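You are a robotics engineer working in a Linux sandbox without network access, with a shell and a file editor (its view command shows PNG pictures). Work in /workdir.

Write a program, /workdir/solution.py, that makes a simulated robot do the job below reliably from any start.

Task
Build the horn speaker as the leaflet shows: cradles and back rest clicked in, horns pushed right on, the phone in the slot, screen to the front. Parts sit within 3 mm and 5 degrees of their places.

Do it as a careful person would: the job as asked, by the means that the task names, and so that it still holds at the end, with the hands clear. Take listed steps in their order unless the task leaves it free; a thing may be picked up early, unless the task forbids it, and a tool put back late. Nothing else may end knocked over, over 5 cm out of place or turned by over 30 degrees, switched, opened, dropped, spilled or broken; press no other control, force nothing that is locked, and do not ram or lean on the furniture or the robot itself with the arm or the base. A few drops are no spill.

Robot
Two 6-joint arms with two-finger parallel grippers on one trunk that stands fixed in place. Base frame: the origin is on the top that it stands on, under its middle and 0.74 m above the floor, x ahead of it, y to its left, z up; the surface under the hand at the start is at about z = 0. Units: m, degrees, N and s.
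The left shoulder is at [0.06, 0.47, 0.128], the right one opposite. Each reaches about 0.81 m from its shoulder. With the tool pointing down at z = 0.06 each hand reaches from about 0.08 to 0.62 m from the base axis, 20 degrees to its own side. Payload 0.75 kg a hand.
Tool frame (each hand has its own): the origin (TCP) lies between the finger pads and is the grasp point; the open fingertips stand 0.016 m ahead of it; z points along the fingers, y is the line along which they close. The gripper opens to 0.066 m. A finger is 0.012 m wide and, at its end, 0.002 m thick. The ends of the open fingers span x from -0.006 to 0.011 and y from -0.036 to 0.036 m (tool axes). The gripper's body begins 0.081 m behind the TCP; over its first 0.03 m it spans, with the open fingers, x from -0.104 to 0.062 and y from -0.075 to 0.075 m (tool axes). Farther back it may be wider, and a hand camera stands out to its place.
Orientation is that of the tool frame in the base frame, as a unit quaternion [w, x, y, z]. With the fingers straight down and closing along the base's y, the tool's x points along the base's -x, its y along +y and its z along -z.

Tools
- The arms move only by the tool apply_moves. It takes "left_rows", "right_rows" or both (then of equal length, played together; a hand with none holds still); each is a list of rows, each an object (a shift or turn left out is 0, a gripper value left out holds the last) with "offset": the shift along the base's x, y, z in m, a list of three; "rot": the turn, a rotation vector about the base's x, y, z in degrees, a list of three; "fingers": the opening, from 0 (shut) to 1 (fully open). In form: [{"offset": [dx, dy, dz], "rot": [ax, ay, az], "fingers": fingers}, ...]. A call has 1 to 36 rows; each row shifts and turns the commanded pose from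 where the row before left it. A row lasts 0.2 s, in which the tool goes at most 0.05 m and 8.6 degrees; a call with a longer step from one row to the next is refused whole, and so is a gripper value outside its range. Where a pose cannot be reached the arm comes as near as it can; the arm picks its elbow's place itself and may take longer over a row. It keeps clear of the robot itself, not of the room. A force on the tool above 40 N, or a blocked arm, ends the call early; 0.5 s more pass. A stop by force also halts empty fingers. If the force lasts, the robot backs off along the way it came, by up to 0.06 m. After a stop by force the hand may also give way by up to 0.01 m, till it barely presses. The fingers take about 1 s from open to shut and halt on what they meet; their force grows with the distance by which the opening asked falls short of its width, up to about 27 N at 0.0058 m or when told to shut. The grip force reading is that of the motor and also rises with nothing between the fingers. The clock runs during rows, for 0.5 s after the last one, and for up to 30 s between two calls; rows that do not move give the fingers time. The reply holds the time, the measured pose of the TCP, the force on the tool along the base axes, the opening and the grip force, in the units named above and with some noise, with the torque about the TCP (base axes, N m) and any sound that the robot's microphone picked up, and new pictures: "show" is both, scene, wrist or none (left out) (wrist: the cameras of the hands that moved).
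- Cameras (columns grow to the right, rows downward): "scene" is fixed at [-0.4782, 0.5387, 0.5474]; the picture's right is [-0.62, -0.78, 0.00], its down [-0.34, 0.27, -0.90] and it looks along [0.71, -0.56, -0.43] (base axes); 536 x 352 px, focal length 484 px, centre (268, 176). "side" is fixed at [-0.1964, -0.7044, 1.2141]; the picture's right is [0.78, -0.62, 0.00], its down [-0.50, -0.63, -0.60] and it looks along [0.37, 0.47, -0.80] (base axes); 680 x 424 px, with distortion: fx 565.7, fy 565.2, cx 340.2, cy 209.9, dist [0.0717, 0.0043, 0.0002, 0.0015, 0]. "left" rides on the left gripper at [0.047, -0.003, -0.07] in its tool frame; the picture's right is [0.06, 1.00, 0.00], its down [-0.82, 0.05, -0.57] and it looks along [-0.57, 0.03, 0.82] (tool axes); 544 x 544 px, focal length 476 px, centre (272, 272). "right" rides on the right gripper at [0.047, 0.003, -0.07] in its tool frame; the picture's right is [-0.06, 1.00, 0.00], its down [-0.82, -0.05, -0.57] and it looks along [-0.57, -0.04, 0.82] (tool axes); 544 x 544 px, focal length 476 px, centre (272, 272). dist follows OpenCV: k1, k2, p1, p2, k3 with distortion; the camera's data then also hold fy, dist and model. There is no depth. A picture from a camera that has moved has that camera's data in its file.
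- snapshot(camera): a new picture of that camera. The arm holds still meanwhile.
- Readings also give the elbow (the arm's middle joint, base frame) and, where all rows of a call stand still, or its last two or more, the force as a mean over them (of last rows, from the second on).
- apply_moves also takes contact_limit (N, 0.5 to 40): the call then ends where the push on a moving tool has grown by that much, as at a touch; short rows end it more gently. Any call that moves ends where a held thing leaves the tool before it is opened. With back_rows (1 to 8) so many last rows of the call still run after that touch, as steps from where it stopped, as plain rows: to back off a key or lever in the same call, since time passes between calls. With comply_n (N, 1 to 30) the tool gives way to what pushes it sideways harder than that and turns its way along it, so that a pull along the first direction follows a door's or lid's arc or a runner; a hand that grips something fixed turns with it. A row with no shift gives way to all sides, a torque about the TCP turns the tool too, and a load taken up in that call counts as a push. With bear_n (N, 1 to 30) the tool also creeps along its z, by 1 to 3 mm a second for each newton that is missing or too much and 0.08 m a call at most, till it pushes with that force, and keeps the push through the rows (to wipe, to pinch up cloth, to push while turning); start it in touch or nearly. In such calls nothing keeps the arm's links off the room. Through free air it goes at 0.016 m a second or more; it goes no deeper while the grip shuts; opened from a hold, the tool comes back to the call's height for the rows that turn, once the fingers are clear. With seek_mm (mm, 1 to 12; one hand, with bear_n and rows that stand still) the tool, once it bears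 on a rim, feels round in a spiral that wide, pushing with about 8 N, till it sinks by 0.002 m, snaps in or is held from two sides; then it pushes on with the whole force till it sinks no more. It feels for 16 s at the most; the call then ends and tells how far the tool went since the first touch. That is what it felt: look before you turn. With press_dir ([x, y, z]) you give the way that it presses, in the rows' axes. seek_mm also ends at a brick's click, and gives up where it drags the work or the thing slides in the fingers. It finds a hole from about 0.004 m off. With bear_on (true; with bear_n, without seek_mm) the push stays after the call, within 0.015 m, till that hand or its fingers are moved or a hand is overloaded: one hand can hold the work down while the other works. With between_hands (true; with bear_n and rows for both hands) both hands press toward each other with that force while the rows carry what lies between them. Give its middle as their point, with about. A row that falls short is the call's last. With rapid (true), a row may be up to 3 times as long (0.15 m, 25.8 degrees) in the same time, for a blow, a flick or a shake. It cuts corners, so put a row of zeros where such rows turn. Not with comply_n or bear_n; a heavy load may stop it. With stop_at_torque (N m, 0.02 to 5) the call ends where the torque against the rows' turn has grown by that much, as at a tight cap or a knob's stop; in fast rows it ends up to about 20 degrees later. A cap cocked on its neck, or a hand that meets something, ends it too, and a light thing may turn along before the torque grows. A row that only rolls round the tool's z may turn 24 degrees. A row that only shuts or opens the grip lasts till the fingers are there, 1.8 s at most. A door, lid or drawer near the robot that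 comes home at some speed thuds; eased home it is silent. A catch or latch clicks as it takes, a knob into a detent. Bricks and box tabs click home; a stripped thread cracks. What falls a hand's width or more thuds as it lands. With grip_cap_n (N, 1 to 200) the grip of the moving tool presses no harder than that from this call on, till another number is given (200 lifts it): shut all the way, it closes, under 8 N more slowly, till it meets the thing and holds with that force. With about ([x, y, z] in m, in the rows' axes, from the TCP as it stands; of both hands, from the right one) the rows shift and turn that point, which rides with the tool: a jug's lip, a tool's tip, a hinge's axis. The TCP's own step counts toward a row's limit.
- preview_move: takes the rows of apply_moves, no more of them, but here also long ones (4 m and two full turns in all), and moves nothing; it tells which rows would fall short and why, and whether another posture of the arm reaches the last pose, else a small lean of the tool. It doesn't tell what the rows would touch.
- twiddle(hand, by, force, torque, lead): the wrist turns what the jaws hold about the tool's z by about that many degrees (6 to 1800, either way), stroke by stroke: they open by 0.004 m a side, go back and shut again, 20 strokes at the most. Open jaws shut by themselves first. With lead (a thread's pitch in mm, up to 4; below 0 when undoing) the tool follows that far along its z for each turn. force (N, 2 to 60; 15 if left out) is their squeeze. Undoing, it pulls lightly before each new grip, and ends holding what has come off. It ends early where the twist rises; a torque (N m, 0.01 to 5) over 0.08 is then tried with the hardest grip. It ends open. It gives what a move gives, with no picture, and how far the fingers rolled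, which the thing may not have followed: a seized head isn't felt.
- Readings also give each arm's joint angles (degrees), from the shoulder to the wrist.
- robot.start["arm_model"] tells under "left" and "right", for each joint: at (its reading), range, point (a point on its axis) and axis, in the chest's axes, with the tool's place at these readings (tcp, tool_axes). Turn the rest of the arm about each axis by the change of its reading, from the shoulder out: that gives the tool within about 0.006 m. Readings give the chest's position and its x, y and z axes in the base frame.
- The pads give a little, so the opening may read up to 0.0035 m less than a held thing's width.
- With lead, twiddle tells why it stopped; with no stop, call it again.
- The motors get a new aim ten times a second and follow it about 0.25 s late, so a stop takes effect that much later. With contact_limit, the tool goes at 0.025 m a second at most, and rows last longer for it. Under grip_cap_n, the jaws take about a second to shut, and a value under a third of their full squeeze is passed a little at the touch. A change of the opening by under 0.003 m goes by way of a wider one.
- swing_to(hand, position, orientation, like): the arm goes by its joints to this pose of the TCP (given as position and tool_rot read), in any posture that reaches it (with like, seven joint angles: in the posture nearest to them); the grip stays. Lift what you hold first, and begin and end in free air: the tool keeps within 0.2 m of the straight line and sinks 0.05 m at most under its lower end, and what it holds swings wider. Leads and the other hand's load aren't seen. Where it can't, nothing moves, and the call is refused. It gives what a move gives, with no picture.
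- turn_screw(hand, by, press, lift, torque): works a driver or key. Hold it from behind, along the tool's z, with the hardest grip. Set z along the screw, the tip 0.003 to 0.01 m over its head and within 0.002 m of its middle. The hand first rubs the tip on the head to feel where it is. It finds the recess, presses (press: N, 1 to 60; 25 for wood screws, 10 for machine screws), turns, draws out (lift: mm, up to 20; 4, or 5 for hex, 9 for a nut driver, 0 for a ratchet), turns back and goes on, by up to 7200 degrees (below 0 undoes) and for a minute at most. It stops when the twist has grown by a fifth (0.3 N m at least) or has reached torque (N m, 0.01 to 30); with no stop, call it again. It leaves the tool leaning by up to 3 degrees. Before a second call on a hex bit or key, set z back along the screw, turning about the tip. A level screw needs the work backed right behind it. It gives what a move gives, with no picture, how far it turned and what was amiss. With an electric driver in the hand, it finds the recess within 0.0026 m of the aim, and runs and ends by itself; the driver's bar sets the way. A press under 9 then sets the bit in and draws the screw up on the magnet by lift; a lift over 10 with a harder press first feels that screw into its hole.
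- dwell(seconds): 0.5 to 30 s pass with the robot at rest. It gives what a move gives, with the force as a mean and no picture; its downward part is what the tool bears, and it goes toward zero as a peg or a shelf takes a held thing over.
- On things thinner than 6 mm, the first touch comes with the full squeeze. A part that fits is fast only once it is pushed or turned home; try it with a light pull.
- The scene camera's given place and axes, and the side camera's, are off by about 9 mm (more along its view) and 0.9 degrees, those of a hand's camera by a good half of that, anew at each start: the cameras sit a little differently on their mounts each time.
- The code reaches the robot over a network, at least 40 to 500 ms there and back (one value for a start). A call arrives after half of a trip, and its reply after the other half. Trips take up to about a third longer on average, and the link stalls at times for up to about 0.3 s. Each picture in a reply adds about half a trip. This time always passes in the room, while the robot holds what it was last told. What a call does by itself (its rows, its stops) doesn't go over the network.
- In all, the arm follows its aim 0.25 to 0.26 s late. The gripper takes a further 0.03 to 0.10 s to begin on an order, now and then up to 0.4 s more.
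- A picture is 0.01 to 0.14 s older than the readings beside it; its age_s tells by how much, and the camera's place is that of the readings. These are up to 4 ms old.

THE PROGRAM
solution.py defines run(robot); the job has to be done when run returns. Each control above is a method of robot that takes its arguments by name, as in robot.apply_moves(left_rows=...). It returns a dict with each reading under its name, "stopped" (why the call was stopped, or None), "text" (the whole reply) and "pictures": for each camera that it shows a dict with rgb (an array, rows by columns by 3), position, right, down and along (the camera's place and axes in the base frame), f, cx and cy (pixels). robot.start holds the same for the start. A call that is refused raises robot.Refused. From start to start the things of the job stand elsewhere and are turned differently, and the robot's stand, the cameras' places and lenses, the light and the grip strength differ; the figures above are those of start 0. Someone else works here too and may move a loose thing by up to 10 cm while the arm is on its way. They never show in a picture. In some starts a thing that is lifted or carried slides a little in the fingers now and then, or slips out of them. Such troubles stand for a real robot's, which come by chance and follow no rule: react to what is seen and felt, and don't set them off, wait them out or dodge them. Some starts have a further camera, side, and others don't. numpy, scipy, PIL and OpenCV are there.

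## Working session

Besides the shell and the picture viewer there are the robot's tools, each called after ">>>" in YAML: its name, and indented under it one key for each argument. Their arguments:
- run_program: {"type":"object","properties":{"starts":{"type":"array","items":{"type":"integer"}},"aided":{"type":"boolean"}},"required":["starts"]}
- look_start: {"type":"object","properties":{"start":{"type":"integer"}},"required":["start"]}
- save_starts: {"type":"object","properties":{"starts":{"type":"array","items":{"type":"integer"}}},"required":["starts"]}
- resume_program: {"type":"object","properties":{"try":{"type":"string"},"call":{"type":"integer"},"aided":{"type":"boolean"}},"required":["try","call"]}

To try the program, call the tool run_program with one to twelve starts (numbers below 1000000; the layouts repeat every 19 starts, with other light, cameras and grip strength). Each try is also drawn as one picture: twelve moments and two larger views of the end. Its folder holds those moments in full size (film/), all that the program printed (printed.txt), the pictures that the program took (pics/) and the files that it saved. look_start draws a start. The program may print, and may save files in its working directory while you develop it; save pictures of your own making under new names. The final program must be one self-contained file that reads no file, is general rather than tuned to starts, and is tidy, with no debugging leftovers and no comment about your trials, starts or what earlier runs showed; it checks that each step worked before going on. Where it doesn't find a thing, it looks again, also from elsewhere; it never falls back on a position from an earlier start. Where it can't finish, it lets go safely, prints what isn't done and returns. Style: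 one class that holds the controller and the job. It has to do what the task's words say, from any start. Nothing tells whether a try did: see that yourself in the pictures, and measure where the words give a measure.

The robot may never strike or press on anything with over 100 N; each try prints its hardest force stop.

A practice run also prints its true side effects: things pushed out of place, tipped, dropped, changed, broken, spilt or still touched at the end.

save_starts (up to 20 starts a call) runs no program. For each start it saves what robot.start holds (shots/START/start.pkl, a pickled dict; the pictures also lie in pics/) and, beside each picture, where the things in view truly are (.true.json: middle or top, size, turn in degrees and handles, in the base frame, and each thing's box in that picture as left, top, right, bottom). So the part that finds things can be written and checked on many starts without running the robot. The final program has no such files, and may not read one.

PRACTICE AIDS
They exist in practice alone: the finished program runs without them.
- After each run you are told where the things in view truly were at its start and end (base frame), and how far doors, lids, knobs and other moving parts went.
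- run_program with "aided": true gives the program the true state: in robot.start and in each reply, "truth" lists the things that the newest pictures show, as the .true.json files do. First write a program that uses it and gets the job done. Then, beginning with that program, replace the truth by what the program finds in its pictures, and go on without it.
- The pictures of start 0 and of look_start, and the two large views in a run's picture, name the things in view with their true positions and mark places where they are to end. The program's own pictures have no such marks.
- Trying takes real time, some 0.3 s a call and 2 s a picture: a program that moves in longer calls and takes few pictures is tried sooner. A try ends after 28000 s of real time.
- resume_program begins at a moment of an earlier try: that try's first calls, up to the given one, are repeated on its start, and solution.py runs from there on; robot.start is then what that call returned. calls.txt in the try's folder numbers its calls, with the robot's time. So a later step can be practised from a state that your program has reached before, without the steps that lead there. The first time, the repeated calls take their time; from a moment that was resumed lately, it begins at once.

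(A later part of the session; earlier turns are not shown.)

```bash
        return self.footing @ nudged(chain.tool, error_rates(chain, chain.tool[:3, 3]) @ arm.errors)

    def solve(self, hand, tool, slack=0.0):
        """The joint angles for a true pose of the tool, or None where the arm can't take it."""
        arm = self.arms[hand]
        wanted = inverse(self.footing) @ tool
        joints = arm_joints(arm, wanted)
        for _ in range(3):
            chain = arm_chain(arm, joints)
            error = error_rates(chain, chain.tool[:3, 3]) @ arm.errors
            joints = arm_joints(arm, nudged(wanted, -error))
        inside = (joints > JOINT_LOW - slack).all() and (joints < JOINT_HIGH + slack).all()
        return joints if inside else None

    def pose_of(self, name):
        for hand, arm in self.arms.items():
            if arm.part == name:
                return self.tool(hand) @ arm.grip
        return self.at[name]

    def set_pose(self, name, pose):
        for hand, arm in self.arms.items():
            if arm.part == name:
                arm.grip = inverse(self.tool(hand)) @ pose
                return
        self.at[name] = pose

    def arm_solids(self, hand, joints=None, opening=None, load=None):
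        """The arm's models and poses, with what it holds or with load, a (name, grip) that it will hold."""
        arm = self.arms[hand]
        joints = self.joints(hand) if joints is None else joints
        half = (self.opening(hand) if opening is None else opening) / 2
        tool, chain = self.tool(hand, joints), arm_chain(arm, joints)
        solids = {hand + " hand": (MODELS["hand"], tool),
                  hand + " finger+": (MODELS["finger+"], tool @ shift(y=half)),
                  hand + " finger-": (MODELS["finger-"], tool @ shift(y=-half)),
                  hand + " forearm": (MODELS["link"], self.footing @ chain.fore)}
        part, grip = load or (arm.part, arm.grip)
        if part:
            solids[part] = (MODELS[KIND[part]], tool @ grip)
        return solids

    def things(self, without=()):
        return {name: (MODELS[KIND[name]], pose) for name, pose in self.at.items() if name not in without}

    def clearance(self, solids, obstacles, limit=20.0):
        least = min(carry(pose, shape.corners)[:, 2].min() for shape, pose in solids.values())
        for (shape, pose), (other, other_pose) in itertools.product(solids.values(), obstacles.values()):
            if least < -3:
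                break
            least = min(least, separation(shape, pose, other, other_pose, limit))
        return min(least, limit)

    # ------------------------------------------------------------------------------------ moving

    def send(self, hand, aims, pace=35.0, fingers=None, rest=0, **options):
        """Leads the arm's aim through these joint angles; tells why it was stopped, if it was."""
        arm = self.arms[hand]
        rows = []
        pose = arm_chain(arm, arm.aim).tool
        for aim in aims:
            goal = arm_chain(arm, aim).tool
            step = gap(pose, goal)
            distance, angle = sizes(step)
            count = int(max(distance / pace, angle / 7)) + 1
            rows += [{"offset": list(step[:3] / count / 1000), "rot": list(step[3:] / count)}] * count
            pose = goal
        rows += [{"offset": [0, 0, 0]}] * rest
        if fingers is not None:
            rows = [dict(row, fingers=min(fingers / FULL_OPENING, 1.0)) for row in rows]
        for first in range(0, len(rows), 36):
            self.readings = self.robot.apply_moves(**{hand + "_rows": rows[first:first + 36]}, **options)
            if self.readings["stopped"]:
                arm.aim = self.joints(hand)
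                return self.readings["stopped"]
        arm.aim = aims[-1] if len(aims) else arm.aim
        return None

    def drive(self, hand, path, **options):
        """Takes the arm through free air along a path of joint angles, leading each joint by its dead band."""
        arm = self.arms[hand]
        start = self.joints(hand)
        lead = first_lead = np.clip(arm.aim - start, -arm.band, arm.band)
        arm.aim = start + lead
        place, aims = start, []
        for joints in path:
            moves = np.abs(joints - place) > 0.04
            lead = np.where(moves, np.sign(joints - place) * arm.band, lead)
            place = np.where(moves, joints, place)
            aims.append(place + lead)
        stopped = self.send(hand, aims, **options)
        if not stopped:
            reversed_ = (np.abs(lead - first_lead) > 1.2 * arm.band) & (np.abs(place - start) < 4)
            short = np.clip((place - self.joints(hand)) * np.sign(lead), -0.3, 0.3)
            arm.band = np.clip(arm.band + 0.15 * short * reversed_, 0.3 * DEAD_BAND, 3 * DEAD_BAND)
        return stopped

    def line(self, hand, start, end):
        """Joint angles along a straight move of the tool, or None if they leave the arm's range."""
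        step = gap(start, end)
        distance, angle = sizes(step)
        count = int(max(distance / 8, angle / 4)) + 1
        path = [self.solve(hand, nudged(start, step * (i + 1) / count), slack=4) for i in range(count)]
        return None if any(joints is None for joints in path) else path

    def glide(self, hand, tool, pace=12.0, **options):
        path = self.line(hand, self.tool(hand), tool)
        if path is None:
            raise RuntimeError(f"the {hand} arm can't reach")
        return self.drive(hand, path, pace=pace, **options)

    def settle(self, hand, tool, within=0.6, tries=6, point=PINCH):
        """Corrects the tool's pose until a point of the hand lies within a distance of its place."""
        for _ in range(tries):
            distance, angle = sizes(gap(self.tool(hand) @ point, tool @ point))
            if distance < within and angle < within:
                return
            self.glide(hand, tool)

    def grip(self, hand, opening):
        self.send(hand, [], fingers=opening, rest=2)

    def plan(self, hand, goal):
        """A path of joint angles to the goal that keeps the arm and its load clear, or None."""
        start = self.joints(hand)
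        obstacles = {**self.things(), **self.arm_solids(OTHER[hand])}
        ends = [(joints, self.tool(hand, joints), self.clearance(self.arm_solids(hand, joints), obstacles))
                for joints in (start, goal)]

        def leg(a, b):
            count = int(max(np.abs(b - a)[:3].max() / 2.5, np.abs(b - a).max() / 6)) + 1
            return [a + (b - a) * (i + 1) / count for i in range(count)]

        def free(joints):
            needed = min([15.0] + [room - 1.5 + 0.7 * np.abs(joints - end).max() for end, _, room in ends])
            return self.clearance(self.arm_solids(hand, joints), obstacles, 16) >= needed

        def raised(pose, height):
            for pull in (0, 0.1, 0.2):
                towards = carry(self.footing, self.arms[hand].shoulder)[:2] - pose[:2, 3]
                joints = self.solve(hand, shift(*pull * towards, max(0, height - pose[2, 3])) @ pose)
                if joints is not None:
                    return joints
            return None

        detours = [[]] + [[raised(pose, height) for _, pose, _ in ends] for height in (140, 190, 240, 290)]
        for attempt in range(45):
            if attempt >= len(detours):
                first, last = detours[self.random.integers(2, 5)]
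                middle = (start + goal) / 2 + self.random.normal(0, (20, 15, 15, 10, 15, 15)) - (0, 15, 0, 0, 0, 0)
                detours.append([first, np.clip(middle, JOINT_LOW, JOINT_HIGH), last])
            stops = [start] + [joints for joints in detours[attempt] if joints is not None] + [goal]
            path = [joints for a, b in zip(stops, stops[1:]) for joints in leg(a, b)]
            if all(free(path[i]) for i in self.random.permutation(len(path))):
                return path
        return None

    def travel(self, hand, goal, **options):
        """Takes the arm to joint angles, round whatever is in the way."""
        path = self.plan(hand, goal)
        if path is None:
            raise RuntimeError(f"the {hand} arm finds no free way")
        stopped = self.drive(hand, path, **options)
        if stopped:
            raise RuntimeError(f"the {hand} arm was stopped on its way: {stopped}")

    def park(self, hand):
        home = shift(230, SIDE[hand] * 360, 250) @ pointing(-SIDE[hand] * 45)
        self.travel(hand, arm_joints(self.arms[hand], home))

    def bear(self, hand, tool, force, point, **options):
        """Aims the tool at a pose and, beyond it, by as much as makes a point push with a force."""
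        arm = self.arms[hand]
        joints = self.solve(hand, tool, slack=8)
        if joints is None:
            raise RuntimeError(f"the {hand} arm can't reach")
        rates = jacobian(arm_chain(arm, joints), carry(inverse(self.footing), point))[:3]
        goal = joints + (force @ self.footing[:3, :3]) @ rates / RAD / STIFFNESS
        lead = np.clip((goal - self.joints(hand)) / 0.1, -1, 1) * arm.band
        return self.send(hand, [goal + lead], pace=3.0, rest=2, **options)

E
cat > src/e_seeing.py <<'E'
    # ------------------------------------------------------------------------------------ seeing

    def new_view(self, picture, hand):
        pose = shift(*1000 * np.array(picture["position"]))
        pose[:3, :3] = Rotation.from_matrix(np.array([picture[k] for k in ("right", "down", "along")]).T).as_matrix()
        return SimpleNamespace(
            hand=hand, pose=pose, focal=picture["f"], centre=np.array([picture["cx"], picture["cy"]]) - 0.5,
            image=cv2.GaussianBlur(picture["rgb"].astype(np.float32), (0, 0), 0.7),
            size=np.array(picture["rgb"].shape[1::-1]))

    def photograph(self, hand):
        """A picture from a hand's camera, with the camera's pose as far as the arm's is known."""
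        self.readings = self.robot.apply_moves(**{hand + "_rows": [{"offset": [0, 0, 0]}]}, show="wrist")
        view = self.new_view(self.readings["pictures"][hand], hand)
        view.joints, view.opening = self.joints(hand), self.opening(hand)
        view.other = self.arm_solids(OTHER[hand])
        self.expect(view)
        return view

    def camera_rates(self, view):
        arm = self.arms[view.hand]
        chain = arm_chain(arm, view.joints)
        return np.kron(np.eye(2), self.footing[:3, :3]) @ error_rates(chain, (chain.tool @ arm.mount)[:3, 3])

    def expect(self, view):
        arm, rates = self.arms[view.hand], self.camera_rates(view)
        view.pose = view.expected = self.tool(view.hand, view.joints) @ arm.mount
        view.doubt = np.sqrt(np.diag(rates @ arm.doubt @ rates.T)) + spread(0.5, 0.2)

    def learn(self, view):
        """Updates the arm's errors by where the camera was found to be."""
        arm, rates = self.arms[view.hand], self.camera_rates(view)
        noise = np.linalg.inv(view.information / 6 + np.diag(spread(50, 20) ** -2)) + np.diag(spread(0.3, 0.1) ** 2)
        gain = arm.doubt @ rates.T @ np.linalg.inv(rates @ arm.doubt @ rates.T + noise)
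        arm.errors = arm.errors + gain @ gap(self.tool(view.hand, view.joints) @ arm.mount, view.pose)
        arm.doubt = arm.doubt - gain @ rates @ arm.doubt

    def scene(self, view, poses=None):
        """All that is known to stand before a view; poses overrides where things are."""
        tool = view.pose @ inverse(self.arms[view.hand].mount)
        scene = {name: solid for name, solid in view.other.items() if name not in KIND}
        scene["finger+"] = (MODELS["finger+"], tool @ shift(y=view.opening / 2))
        scene["finger-"] = (MODELS["finger-"], tool @ shift(y=-view.opening / 2))
        scene.update(self.things())
        scene.update({arm.part: (MODELS[KIND[arm.part]], self.pose_of(arm.part))
                      for arm in self.arms.values() if arm.part})
        scene.update({name: (MODELS[KIND[name]], pose) for name, pose in (poses or {}).items()})
        return scene

    def fit(self, views, guesses=None, doubts=None, radii=(8, 5, 3, 2, 2), cameras=True):
        """Fits the cameras' poses, and those of the guessed things, to the edges in the pictures.

        Gives for each thing its pose, its spread, and the number and share of its edge points that match.
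        """
        guesses = guesses or {}
        poses, loose = dict(guesses), list(guesses)
        names = loose + [name for name in self.at if cameras and name not in [*loose, "stand", "leaflet"]]
        doubt = [doubts[name] for name in loose] + [view.doubt if cameras else spread(1e-3, 1e-3) for view in views]
        prior = np.concatenate(doubt) ** -2 * 4
        middles = [shift(*MODELS[KIND[name]].middle) for name in loose]
        for radius in radii:
            rates, offsets, weights, owners = [], [], [], []
            for v, view in enumerate(views):
                edges = visible_edges(view, self.scene(view, poses), names)
                offset, weight = match_edges(view, edges, radius)
                rate = np.zeros((len(offset), len(loose) + len(views), 6))
                rate[:, len(loose) + v] = -edge_rates(view, edges, view.pose[:3, 3])
                for k, name in enumerate(loose):
                    rate[:, k] = edge_rates(view, edges, (poses[name] @ middles[k])[:3, 3]) * (edges.owner == k)[:, None]
                rates.append(rate.reshape(len(offset), len(prior)))
                offsets.append(offset)
                weights.append(weight)
                owners.append(edges.owner)
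            rates, offsets, weights, owners = (np.concatenate(x) for x in (rates, offsets, weights, owners))
            pull = [gap(poses[name] @ middle, guesses[name] @ middle) for name, middle in zip(loose, middles)]
            pull += [gap(view.pose, view.expected) * cameras for view in views]
            step, information = robust_step(rates, offsets, weights, radius, prior, np.concatenate(pull))
            for k, name in enumerate(loose):
                poses[name] = nudged(poses[name] @ middles[k], step[6 * k:6 * k + 6]) @ inverse(middles[k])
            for k, view in enumerate(views, len(loose)):
                if cameras:
                    view.pose = nudged(view.pose, step[6 * k:6 * k + 6])
                    view.information = information[6 * k:6 * k + 6, 6 * k:6 * k + 6]
        matched = (weights > 0) & (np.abs(offsets - rates @ step) < 1)
        spreads = 2 * np.sqrt(np.diag(np.linalg.inv(information + np.diag(prior)))).reshape(-1, 6)
        return {name: SimpleNamespace(pose=poses.get(name), spread=spreads[k] if name in loose else None,
                                      count=matched[owners == k].sum(), seen=(owners == k).sum(),
                                      share=matched[owners == k].sum() / max((owners == k).sum(), 1))
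                for k, name in enumerate(names)}

    def locate(self, view):
        """Finds the camera's true pose from the known things that it shows; tells if they match."""
        doubt = view.doubt[3:].max()
        if doubt > 0.5:
            edges = visible_edges(view, self.scene(view), [name for name in self.at if name not in ("stand", "leaflet")])
            reach = min(3 * doubt + 1, 8)
            swings, rolls = np.arange(-reach, reach, 0.5), np.arange(-(reach // 1.5), reach // 1.5 + 1) * 1.5
            poses = pose_grid(about_x=swings, about_y=swings, about_z=rolls) @ inverse(view.pose)
            view.pose = inverse(poses[template_scores(view, edges, poses).argmax()])
        found = self.fit([view], radii=(10, 7, 5, 3, 2, 2) if doubt > 0.5 else (6, 3, 2)).values()
        count = sum(thing.count for thing in found)
        view.share = count / max(sum(thing.seen for thing in found), 1)
        view.found = count > 80 and view.share > 0.45
        if not view.found:
            view.pose = view.expected
        return view.found

    def look(self, hand):
        """Takes a picture, locates it and, if the hand is empty, learns the arm's errors from it."""
        view = self.photograph(hand)
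        if self.locate(view) and not self.arms[hand].part:
            self.learn(view)
        return view

    def calibrate_mount(self, views):
        """Finds where the camera sits on its hand from the outline of the fingers in its pictures."""
        arm = self.arms[views[0].hand]
        corners = np.array([(-23.8, 6.6, -50), (0.3, 0, 16), (10.3, 0, 16), (10.3, 1.5, 16), (19.4, 21.5, -30)])

        def outline(view, mount):
            points, across = [], []
            for side, (a, b, count) in itertools.product(BOTH, ((1, 0, 30), (1, 2, 10), (3, 4, 30))):
                end = corners[a] + (corners[b] - corners[a]) * (0.45 if count > 10 else 1)
                line = np.linspace(corners[a], end, count + 2)[1:-1] + (0, view.opening / 2, 0)
                pixels = project(view, carry(inverse(mount), line * (1, side, 1)))
                inner = project(view, carry(inverse(mount), (4, side * (view.opening / 2 + 5), 2)))
                normal = (pixels[-1] - pixels[0])[::-1] * (-1, 1)
                normal *= np.sign(normal @ (pixels[0] - inner)) / np.linalg.norm(normal)
                points.append(line * (1, side, 1))
                across.append(np.tile(normal, (count, 1)))
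            points = np.vstack(points)
            return SimpleNamespace(points=points, across=np.vstack(across), step=np.ones((len(points), 3)),
                                   pixels=project(view, carry(inverse(mount), points)))

        across, along = np.arange(-12, 12.1, 1), np.arange(-20, 20.1, 2.5)
        poses = pose_grid(across, across, along) @ inverse(arm.mount)
        scores = sum(template_scores(view, outline(view, arm.mount), poses, blur=3) for view in views)
        mount = inverse(poses[scores.argmax()])
        for radius in (10, 6, 4, 3, 2, 2):
            rates, offsets, weights = [], [], []
            for view in views:
                edges = outline(view, mount)
                offset, weight = match_edges(view, edges, radius)
                rates.append(-edge_rates(SimpleNamespace(pose=mount, focal=view.focal), edges, mount[:3, 3]))
                offsets.append(offset)
                weights.append(weight * ((edges.pixels > 2) & (edges.pixels < view.size - 3)).all(1))
            step, _ = robust_step(np.vstack(rates), np.concatenate(offsets), np.concatenate(weights), radius,
                                  spread(5, 0.3) ** -2 * 4, gap(mount, arm.mount))
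            mount = nudged(mount, step)
        arm.mount = mount

    def find_board(self, view):
        """Looks for the board all over the table; leaves the view's pose in the board's frame."""
        guess = shift(180, 0, 0)
        seen_from = view.pose
        view.pose = inverse(guess) @ seen_from
        view.other = {}
        edges = visible_edges(view, self.things(), ["base"])
        moves = pose_grid(np.arange(-100, 101, 5), np.arange(-160, 161, 5), about_z=np.arange(-24, 25, 4))
        scores = template_scores(view, edges, inverse(view.pose) @ moves, blur=3)
        for _ in range(4):
            best = moves[scores.argmax()]
            view.pose = view.expected = inverse(guess @ best) @ seen_from
            view.doubt = spread(20, 4)
            self.fit([view], radii=(14, 10, 7))
            view.expected, view.doubt = view.pose, spread(10, 1.5)
            if self.locate(view) and view.share > 0.55:
                return True
            scores[np.linalg.norm(moves[:, :3, 3] - best[:3, 3], axis=1) < 20] = 0
        return False

    def viewpoint(self, hand, focus, yaw, lean, distance, avoid=(), subject=()):
        """Joint angles from which the camera sees a point, as near to the wanted way as there is room."""
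        arm = self.arms[hand]
        others = [self.arm_solids(OTHER[hand]), *avoid]
        obstacles = {**self.things(), **{(i, name): solid for i, solids in enumerate(others) for name, solid in solids.items()}}
        screen = {**self.things(subject), **{name: solid for name, solid in others[-1].items() if name not in subject}}
        changes = itertools.product((0, -15, 15, -30, 30, -50, 50), (0, -10, 10, -20, 20, -35), (0, 35, 70, -25, 120))
        for d_yaw, d_lean, d_far in sorted(changes, key=lambda c: abs(c[0]) / 15 + abs(c[1]) / 10 + abs(c[2]) / 30):
            camera = pointing(yaw + d_yaw, lean + d_lean) @ arm.mount
            camera[:3, 3] = focus - (distance + d_far) * (camera[:3, 2] - 0.08 * camera[:3, 1])
            joints = self.solve(hand, camera @ inverse(arm.mount))
            if joints is None or self.clearance(self.arm_solids(hand, joints, FULL_OPENING), obstacles, 26) < 25:
                continue
            lens = SimpleNamespace(pose=camera, focal=500.0, centre=np.zeros(2))
            spot = carry(inverse(camera), focus)
            pixels = project(lens, spot) + [(0, 0), (30, 0), (-30, 0), (0, 30), (0, -30)]
            if (cast(lens, pixels, screen)[0] > spot[2] - 45).sum() >= 4:
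                return joints
        return None

    def look_at(self, hand, focus, yaw, lean, distance, **options):
        joints = self.viewpoint(hand, np.array(focus, float), yaw, lean, distance, **options)
        if joints is None:
            raise RuntimeError(f"the {hand} camera finds no place to look from")
        self.travel(hand, joints, fingers=FULL_OPENING)
        return self.look(hand)

    def survey(self):
        """Finds the board, and calibrates the cameras' mounts and the arms. Gives the pictures."""
        for hand in HANDS:
            self.park(hand)
        views, found, read = {}, [], []
        for hand in HANDS:
            side, views[hand] = SIDE[hand], []
            for y, z, yaw, opening in ((190, 230, -90, 30), (220, 250, -80, 48), (200, 240, -95, 66)):
                tool = shift(190, side * y, z) @ pointing(side * yaw)
                self.travel(hand, arm_joints(self.arms[hand], tool), fingers=opening, rest=3)
                views[hand].append(self.photograph(hand))
            self.calibrate_mount(views[hand])
        self.at = {"board": np.eye(4), "base": np.eye(4), **HOLDERS}
        for hand in HANDS:
            for view in views[hand][::-1]:
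                self.expect(view)
                place = view.pose[:2, 3]
                if self.find_board(view):
                    views[hand].remove(view)
                    views[hand].insert(0, view)
                    found.append(view.pose[:2, 3])
                    read.append(place)
                    break
            else:
                raise RuntimeError("the parts board isn't in sight")
        across, read_across = found[0] - found[1], read[0] - read[1]
        self.footing = turn(z=(np.arctan2(*across[::-1]) - np.arctan2(*read_across[::-1])) / RAD)
        self.footing[:2, 3] = np.mean(found, 0) - self.footing[:2, :2] @ np.mean(read, 0)
        self.at["stand"] = self.footing
        for hand in HANDS:
            self.learn(views[hand][0])
            for view in views[hand][1:]:
                self.expect(view)
                view.other = {}
                if self.locate(view):
                    self.learn(view)
        return views["left"] + views["right"]

E
cat > build.sh <<'E'
#!/bin/bash
cd /workdir; cat src/[a-z]_*.py > solution.py
for t in "$@"; do cat $t >> solution.py; done
python3 -c "compile(open('solution.py').read(),'solution.py','exec')"
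E
chmod +x build.sh
cat > dev/rec.py <<'E'


# ======== dev only ========
import pickle, time, os, copy
np.set_printoptions(suppress=True, linewidth=170, precision=2)
class Recorder:
    def __init__(s, robot):
        s.r = robot; s.start = robot.start; s.Refused = robot.Refused; s.n = 0
        s.f = open('replies.pkl', 'wb'); pickle.dump(('start', {}, robot.start), s.f)
    def __getattr__(s, name):
        def call(**kw):
            o = getattr(s.r, name)(**kw); s.n += 1
            pickle.dump((name, kw, o), s.f); s.f.flush()
            return o
        return call
def overlay(b, view, poses=None, names=None, scale=1):
    im = cv2.resize(np.clip(view.image[:, :, ::-1], 0, 255).astype(np.uint8), None, fx=scale, fy=scale, interpolation=cv2.INTER_CUBIC)
    sc = b.scene(view, poses); E = visible_edges(view, sc, names or [n for n in sc if n in KIND and n != 'stand'])
    off, w = match_edges(view, E, 2)
    for p, o, ww in zip(E.pixels, off, w):
        cv2.circle(im, tuple(np.round(((p + .5) * scale - .5) * 8).astype(int)), 6, (0, 255, 0) if ww > 0 and abs(o) < 1 else (0, 0, 255), -1, cv2.LINE_AA, 3)
    return np.ascontiguousarray(im[::-1, ::-1])
def dump(b, path, **extra):
    pickle.dump(({k: v for k, v in b.__dict__.items() if k != 'robot'}, extra), open(path, 'wb'))
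E
cat > dev/t_survey.py <<'E'
class Dev(SpeakerBuilder):
    def learn(s, view):
        g = gap(s.tool(view.hand, view.joints) @ s.arms[view.hand].mount, view.pose)
        print('  learn', view.hand, 'share %.2f' % view.share, 'innov', g, 'doubt', view.doubt, 'cpu %.0f' % time.process_time())
        super().learn(view)
def run(robot):
    b = Dev(Recorder(robot))
    m0 = {h: b.arms[h].mount.copy() for h in HANDS}
    views = b.survey()
    for h in HANDS: print(h, 'mount', gap(m0[h], b.arms[h].mount))
    print('footing', gap(np.eye(4), inverse(b.footing)))
    b.at['leaflet'] = b.footing @ shift(450, 0, 0)
    b.park('right')
    for a in (((130, 250, 30), -20, -15, 330), ((120, 90, 40), -50, -10, 300), ((60, 200, 30), -110, -25, 330)):
        views.append(b.look_at('left', *a))
    b.park('left')
    for a in (((150, -130, 40), 15, -5, 330), ((60, -100, 30), 110, -10, 300)):
        views.append(b.look_at('right', *a))
    for v in views: v.image = v.image.astype(np.float16)
    dump(b, 'state.pkl', views=views)
E
./build.sh dev/rec.py dev/t_survey.py; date
```

```text
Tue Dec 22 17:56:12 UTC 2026
```

>>> run_program:
  starts: [1]
  aided: true

```text
start 1: the program ran to its end; ended at 68 s after 26 calls; force stops 0; side effects: none; picture: runs/007_start1/film.png
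truly, at the start (base frame, m): grey sound duct middle [0.176, 0.205, 0.035], turned 9.0 degrees; orange horn middle [0.171, 0.33, 0.053], turned -90.0 degrees; orange horn middle [0.171, -0.22, 0.053], turned -90.0 degrees; teal phone middle [0.303, -0.01, 0.071], turned -90.0 degrees; notched cradle middle [0.283, -0.135, 0.04], turned -90.0 degrees; notched cradle middle [0.283, -0.19, 0.04], turned -90.0 degrees; padded back rest middle [0.282, 0.089, 0.025], turned -128.0 degrees; speaker leaflet middle [0.447, -0.013, 0.133], turned -89.0 degrees; speaker parts board middle [0.215, 0.055, 0.022], turned -90.0 degrees; slotted speaker base middle [0.18, 0.055, 0.015], turned -90.0 degrees
truly, at the end (base frame, m): grey sound duct middle [0.176, 0.205, 0.035], turned 9.0 degrees; orange horn middle [0.171, 0.33, 0.053], turned -90.0 degrees; orange horn middle [0.171, -0.22, 0.053], turned -90.0 degrees; teal phone middle [0.303, -0.01, 0.071], turned -90.0 degrees; notched cradle middle [0.283, -0.135, 0.04], turned -90.0 degrees; notched cradle middle [0.283, -0.19, 0.04], turned -90.0 degrees; padded back rest middle [0.282, 0.089, 0.025], turned -128.0 degrees; speaker leaflet middle [0.447, -0.013, 0.133], turned -89.0 degrees; speaker parts board middle [0.215, 0.055, 0.022], turned -90.0 degrees; slotted speaker base middle [0.18, 0.055, 0.015], turned -90.0 degrees
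  learn left share 0.85 innov [ 0.01 -1.21 -0.51 -1.24  2.55  2.26] doubt [10.  10.  10.   1.5  1.5  1.5] cpu 7
  learn left share 0.87 innov [ 0.23 -0.16  0.06  0.01  0.05  0.06] doubt [1.23 1.   1.1  0.33 0.35 0.31] cpu 8
  learn left share 0.84 innov [ 0.46 -0.16  0.02 -0.06  0.05 -0.02] doubt [1.39 1.2  1.21 0.36 0.36 0.3 ] cpu 8
  learn right share 0.74 innov [-0.01  1.21 -0.34  0.54 -0.5   0.85] doubt [10.  10.  10.   1.5  1.5  1.5] cpu 8
  learn right share 0.82 innov [ 0.06 -0.23  0.17 -0.09 -0.02 -0.11] doubt [1.12 0.98 1.05 0.33 0.34 0.31] cpu 8
  learn right share 0.76 innov [ 0.34  0.19  0.02 -0.03  0.1  -0.05] doubt [1.33 1.19 1.25 0.36 0.35 0.29] cpu 8
left mount [-1.76  4.09  1.95 -0.03  0.14 -0.08]
right mount [-3.02 -2.99  9.29  0.1   0.27  0.39]
footing [182.01  53.07   0.     0.     0.    -0.35]
  learn left share 0.91 innov [ 0.08 -0.63  0.55  0.17 -0.22 -0.17] doubt [3.39 3.09 1.87 0.73 0.77 0.37] cpu 9
  learn left share 0.79 innov [ 0.2   0.32  0.74 -0.05 -0.03  0.03] doubt [1.69 1.4  1.76 0.42 0.42 0.28] cpu 9
  learn left share 0.78 innov [ 0.06 -0.98  0.13  0.16 -0.13  0.06] doubt [1.66 1.81 1.32 0.46 0.57 0.56] cpu 9
  learn right share 0.81 innov [ 3.02 -1.7  -0.53  0.1   0.34 -0.03] doubt [3.92 3.31 2.98 0.9  0.84 0.4 ] cpu 10
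  learn right share 0.76 innov [-0.13  0.38 -0.34 -0.1  -0.02 -0.  ] doubt [1.88 2.   1.   0.5  0.38 0.33] cpu 10
```

```bash
cd /workdir && ls && wc -l src/* dev/*.py && cat build.sh
```

```text
build.sh
dev
pics
runs
shots
solution.py
src
start0
tmp
tools_view.py
  228 src/a_geometry.py
  142 src/b_vision.py
   59 src/c_arm.py
  225 src/d_control.py
  236 src/e_seeing.py
  141 dev/core0.py
   40 dev/explore_head.py
   56 dev/explore_kin.py
   53 dev/geo0.py
   14 dev/mont.py
   24 dev/rec.py
   20 dev/t_survey.py
 1238 total
#!/bin/bash
cd /workdir; cat src/[a-z]_*.py > solution.py
for t in "$@"; do cat $t >> solution.py; done
python3 -c "compile(open('solution.py').read(),'solution.py','exec')"
```

```bash
cd /workdir && cat src/a_geometry.py
```

```text
"""Builds the horn speaker: cradles, duct, horns, back rest and phone, in the leaflet's order.

Every part has a simple solid model. Fitting the models' edges to the hand cameras' pictures tells
where the cameras and the parts truly are, and from that each arm's errors are learnt on the way.
One hand holds a part while the other one watches it go in.

Lengths are in mm and angles in degrees. Poses are 4 x 4 matrices in the frame of the parts board:
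its origin lies on the table under the middle of the speaker's base, x points to the back, z up.
"""
import itertools
from types import SimpleNamespace

import cv2
import numpy as np
from scipy.spatial import ConvexHull
from scipy.spatial.transform import Rotation

RAD = np.pi / 180
HANDS = ("left", "right")
OTHER = {"left": "right", "right": "left"}
SIDE = {"left": 1, "right": -1}


# ---------------------------------------------------------------------------------------- poses

def shift(x=0.0, y=0.0, z=0.0):
    pose = np.eye(4)
    pose[:3, 3] = x, y, z
    return pose


def turn(x=0.0, y=0.0, z=0.0):
    """The pose turned by the rotation vector (x, y, z)."""
    pose = np.eye(4)
    pose[:3, :3] = cv2.Rodrigues(np.array([x, y, z], float) * RAD)[0]
    return pose


def inverse(pose):
    back = np.eye(4)
    back[:3, :3] = pose[:3, :3].T
    back[:3, 3] = -pose[:3, 3] @ pose[:3, :3]
    return back


def carry(pose, points):
    return np.asarray(points) @ pose[:3, :3].T + pose[:3, 3]


def gap(start, end):
    """Shift and rotation vector, along the outer axes, that lead from one pose to another."""
    spin = Rotation.from_matrix(end[:3, :3] @ start[:3, :3].T).as_rotvec(degrees=True)
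    return np.concatenate([end[:3, 3] - start[:3, 3], spin])


def nudged(pose, step):
    """The pose after a step as gap() gives it."""
    moved = turn(*step[3:]) @ pose
    moved[:3, 3] = pose[:3, 3] + step[:3]
    return moved


def sizes(step):
    return np.linalg.norm(step[:3]), np.linalg.norm(step[3:])


def spread(distance, angle):
    """Standard deviations of a pose."""
    return np.concatenate([np.broadcast_to(distance, 3), np.broadcast_to(angle, 3)]).astype(float)


def pointing(yaw, lean=0.0):
    """A tool that points down, leans the way its camera looks and has that camera look towards yaw."""
    return turn(z=yaw) @ turn(y=180 - lean)


# --------------------------------------------------------------------------------------- models

COLOURS = {  # as seen on a face that points up
    "table": (50, 48, 58), "board": (150, 120, 100), "base": (225, 185, 145), "hole": (70, 52, 40),
    "dark": (72, 70, 82), "orange": (245, 135, 80), "grey": (190, 182, 190), "teal": (70, 160, 165),
    "wood": (190, 150, 95), "rim": (130, 100, 82), "screen": (50, 45, 48), "paper": (245, 235, 245),
    "robot": (35, 33, 36),
}
STUFF = {name: index for index, name in enumerate(COLOURS)}
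TINTS = np.log(np.array(list(COLOURS.values())) + 8.0)


def box(x0, x1, y0, y1, z0, z1):
    return np.array(list(itertools.product((x0, x1), (y0, y1), (z0, z1))), float)


def prism(outline, axis, low, high):
    return np.array([np.insert(np.array(point, float), axis, level)
                     for point in outline for level in (low, high)])


def rounded(a0, a1, b0, b1, radius):
    arc = np.linspace(0, np.pi / 2, 4)
    return [(a + sa * radius * (np.cos(t) - 1), b + sb * radius * (np.sin(t) - 1))
            for a, sa in ((a0, -1), (a1, 1)) for b, sb in ((b0, -1), (b1, 1)) for t in arc]


def disc(radius, x=0.0):
    return [(x + radius * np.cos(t), radius * np.sin(t)) for t in np.arange(8) * np.pi / 4]


def socket(x, y, outer, inner, top):
    """Four walls on the board round a rectangular hole."""
    walls = []
    for s in (-1, 1):
        walls.append(box(x + s * inner[0], x + s * outer[0], y - outer[1], y + outer[1], 9, top))
        walls.append(box(x - inner[0], x + inner[0], y + s * inner[1], y + s * outer[1], 9, top))
    return walls


def model(**pieces):
    """A solid made of convex pieces, given as lists of corner sets by the name of their stuff."""
    solids, edges, faces = [], [], []
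    for stuff, corner_sets in pieces.items():
        for corners in corner_sets:
            hull = ConvexHull(corners)
            planes = hull.equations[np.unique(hull.equations.round(3), axis=0, return_index=True)[1]]
            solids.append(SimpleNamespace(stuff=STUFF[stuff], corners=corners, planes=planes))
            for i, triangle in enumerate(hull.simplices):
                faces.append((corners[triangle], hull.equations[i, :3], STUFF[stuff]))
                for k, j in enumerate(hull.neighbors[i]):
                    if j > i and hull.equations[i, :3] @ hull.equations[j, :3] < 0.9995:
                        edges.append(corners[np.delete(triangle, k)])
    points, ways = [], []
    for a, b in edges:
        length = np.linalg.norm(b - a)
        count = max(1, round(length / (2 if length < 160 else 6)))
        points.append(a + np.outer((np.arange(count) + 0.5) / count, b - a))
        ways.append(np.tile((b - a) / length, (count, 1)))
    points = np.vstack(points)
    corners = np.vstack([solid.corners for solid in solids])
    outline = np.vstack([corners, points])
    outline = outline[np.unique((outline // 4).astype(int), axis=0, return_index=True)[1]]
    return SimpleNamespace(
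        solids=solids, faces=faces, points=points, ways=np.vstack(ways), corners=corners, outline=outline,
        lows=np.array([solid.corners.min(0) for solid in solids]),
        highs=np.array([solid.corners.max(0) for solid in solids]),
        middle=(corners.min(0) + corners.max(0)) / 2)


def finger(side):
    """A finger in the tool's frame, with the gripper shut."""
    blade = [(x, y, 16) for x in (0.3, 10.3) for y in (0, 1.5)]
    blade += [(-23.8, 6.6, -50), (-23.8, 21.5, -50), (19.4, 4.1, -30), (19.4, 21.5, -30), (19.4, 7, -50)]
    root = prism([(19, -30), (29, -40), (29, -52), (18, -81), (-15, -81), (-23.8, -50)], 1, 7, 22)
    return model(robot=[np.array(blade) * (1, side, 1), root * (1, side, 1)])


BOTH = (-1, 1)
MODELS = {
    "board": model(
        board=[box(-80, 150, -350, 350, 0, 9)],
        dark=[box(a * 58.5, a * 28, b * 75.4, b * 83.5, 9, 15) for a in BOTH for b in BOTH]
        + [box(a * 58.5, a * 50.4, b * 53, b * 75.4, 9, 15) for a in BOTH for b in BOTH]
        + [box(15, 31, b * 255, b * 295, 9, 28) for b in BOTH]
        + socket(103, -190, (35, 9), (20.8, 3.9), 18) + socket(103, -245, (35, 9), (20.8, 3.9), 18)
        + socket(123, -65, (13, 37), (4.8, 29.8), 31) + socket(127, 70, (10, 28), (4, 22.8), 43)),
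    "base": model(
        base=[prism(rounded(-50, 50, -75, 75, 6), 2, 20.95, 21)],
        hole=[prism(rounded(-50, 50, -75, 75, 6), 2, 9, 20.95), box(31.75, 38.25, -15.25, 15.25, 20, 21.02)]
        + [box(-20.25, 20.25, b * 39.75, b * 46.25, 20, 21.02) for b in BOTH]),
    "cradle": model(
        wood=[box(-22.5, 22.5, -3, 3, 8, 34)]
        + [prism([(a * 38, 8), (a * 38, 60), (a * 26.2, 60), (a * 22.5, 55.3), (a * 22.5, 8)], 1, -3, 3)
           for a in BOTH],
        rim=[box(-20, 20, -3, 3, 0, 8)]),
    "duct": model(
        grey=[np.vstack([box(-22, 22, -75, 75, -22, 22), box(-20.4, 20.4, -78, 78, -20.4, 20.4)])],
        dark=[box(-26, 26, b * 35.5, b * 39, -26, 26) for b in BOTH] + [box(-5, 5, -30, 30, 21, 22.02)]
        + [box(-20, 20, b * 77, b * 78.02, -20, 20) for b in BOTH]),
    "horn": model(
        orange=[box(10.6, 44.5, -25, 25, -25, 25),
                np.vstack([box(10.6, 10.6, -25, 25, -25, 25), box(-44.5, -44.5, -44, 44, -44, 44)])],
        hole=[box(43.5, 44.52, -22.5, 22.5, -22.5, 22.5), box(-44.52, -44, -42, 42, -42, 42)]),
    "rest": model(
        wood=[prism(rounded(-22, 22, 100, 126, 5) + [(-22, 8), (22, 8)], 0, -3, 3)],
        rim=[box(-3, 3, -15, 15, 0, 8)],
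        dark=[box(-29, -3, -14.8, 14.8, 101.7, 114)]),
    "phone": model(
        teal=[prism(rounded(-29, 29, 0, 124, 7), 0, -4, 4)],
        screen=[prism(rounded(-27, 27, 2, 122, 5), 0, -4.05, -3)]),
    "leaflet": model(paper=[prism([(-96, 0), (-96, 2), (92, 265), (96, 265), (-92, 0)], 1, -210, 210)]),
    "hand": model(robot=[
        box(-24, 24, -78, 78, -116, -81), box(-36, 26, -30, 30, -230, -116), box(24, 62, -14, 14, -100, -72),
        prism([(-30, -160), (-30, -135), (-104, -105), (-118, -145), (-75, -165)], 1, -26, 26)]),
    "finger+": finger(1),
    "finger-": finger(-1),
    "link": model(robot=[box(-25, 310, -30, 30, -25, 25)]),
    "stand": model(robot=[
        prism(disc(48), 2, 0, 75), np.vstack([prism(disc(26), 2, 75, 76), prism(disc(26, -150), 2, 600, 601)])]
        + [prism(disc(radius), 2, 0, top) + (60, b * 470, 0) for b in BOTH for radius, top in ((105, 20), (65, 150))]),
}

KIND = {"board": "board", "base": "base", "leaflet": "leaflet", "stand": "stand", "duct": "duct",
        "left cradle": "cradle", "right cradle": "cradle", "left horn": "horn", "right horn": "horn",
        "back rest": "rest", "phone": "phone"}

HOLDERS = {  # where the board holds a part ready
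    "left cradle": shift(103, -190, 10), "right cradle": shift(103, -245, 10),
    "left horn": shift(-9.6, 275, 53), "right horn": shift(-9.6, -275, 53),
    "back rest": shift(127.3, 70, 9) @ turn(y=-1.5), "phone": shift(123, -65, 9),
}


def separation(first, first_pose, second, second_pose, limit):
    """About how far apart two solids are, up to limit; below zero where they overlap."""
    least = limit
    into_first = inverse(first_pose) @ second_pose
    for solid, other, pose in ((first, second, into_first), (second, first, inverse(into_first))):
        corners = carry(pose, other.corners)
        near = np.flatnonzero(((solid.lows - limit < corners.max(0)) & (solid.highs + limit > corners.min(0))).all(1))
        if not len(near):
            return limit
        points = carry(pose, other.outline)
        for i in near:
            close = points[((points > solid.lows[i] - limit) & (points < solid.highs[i] + limit)).all(1)]
            if len(close):
                planes = solid.solids[i].planes
                least = min(least, (close @ planes[:, :3].T + planes[:, 3]).max(1).min())
    return least
```

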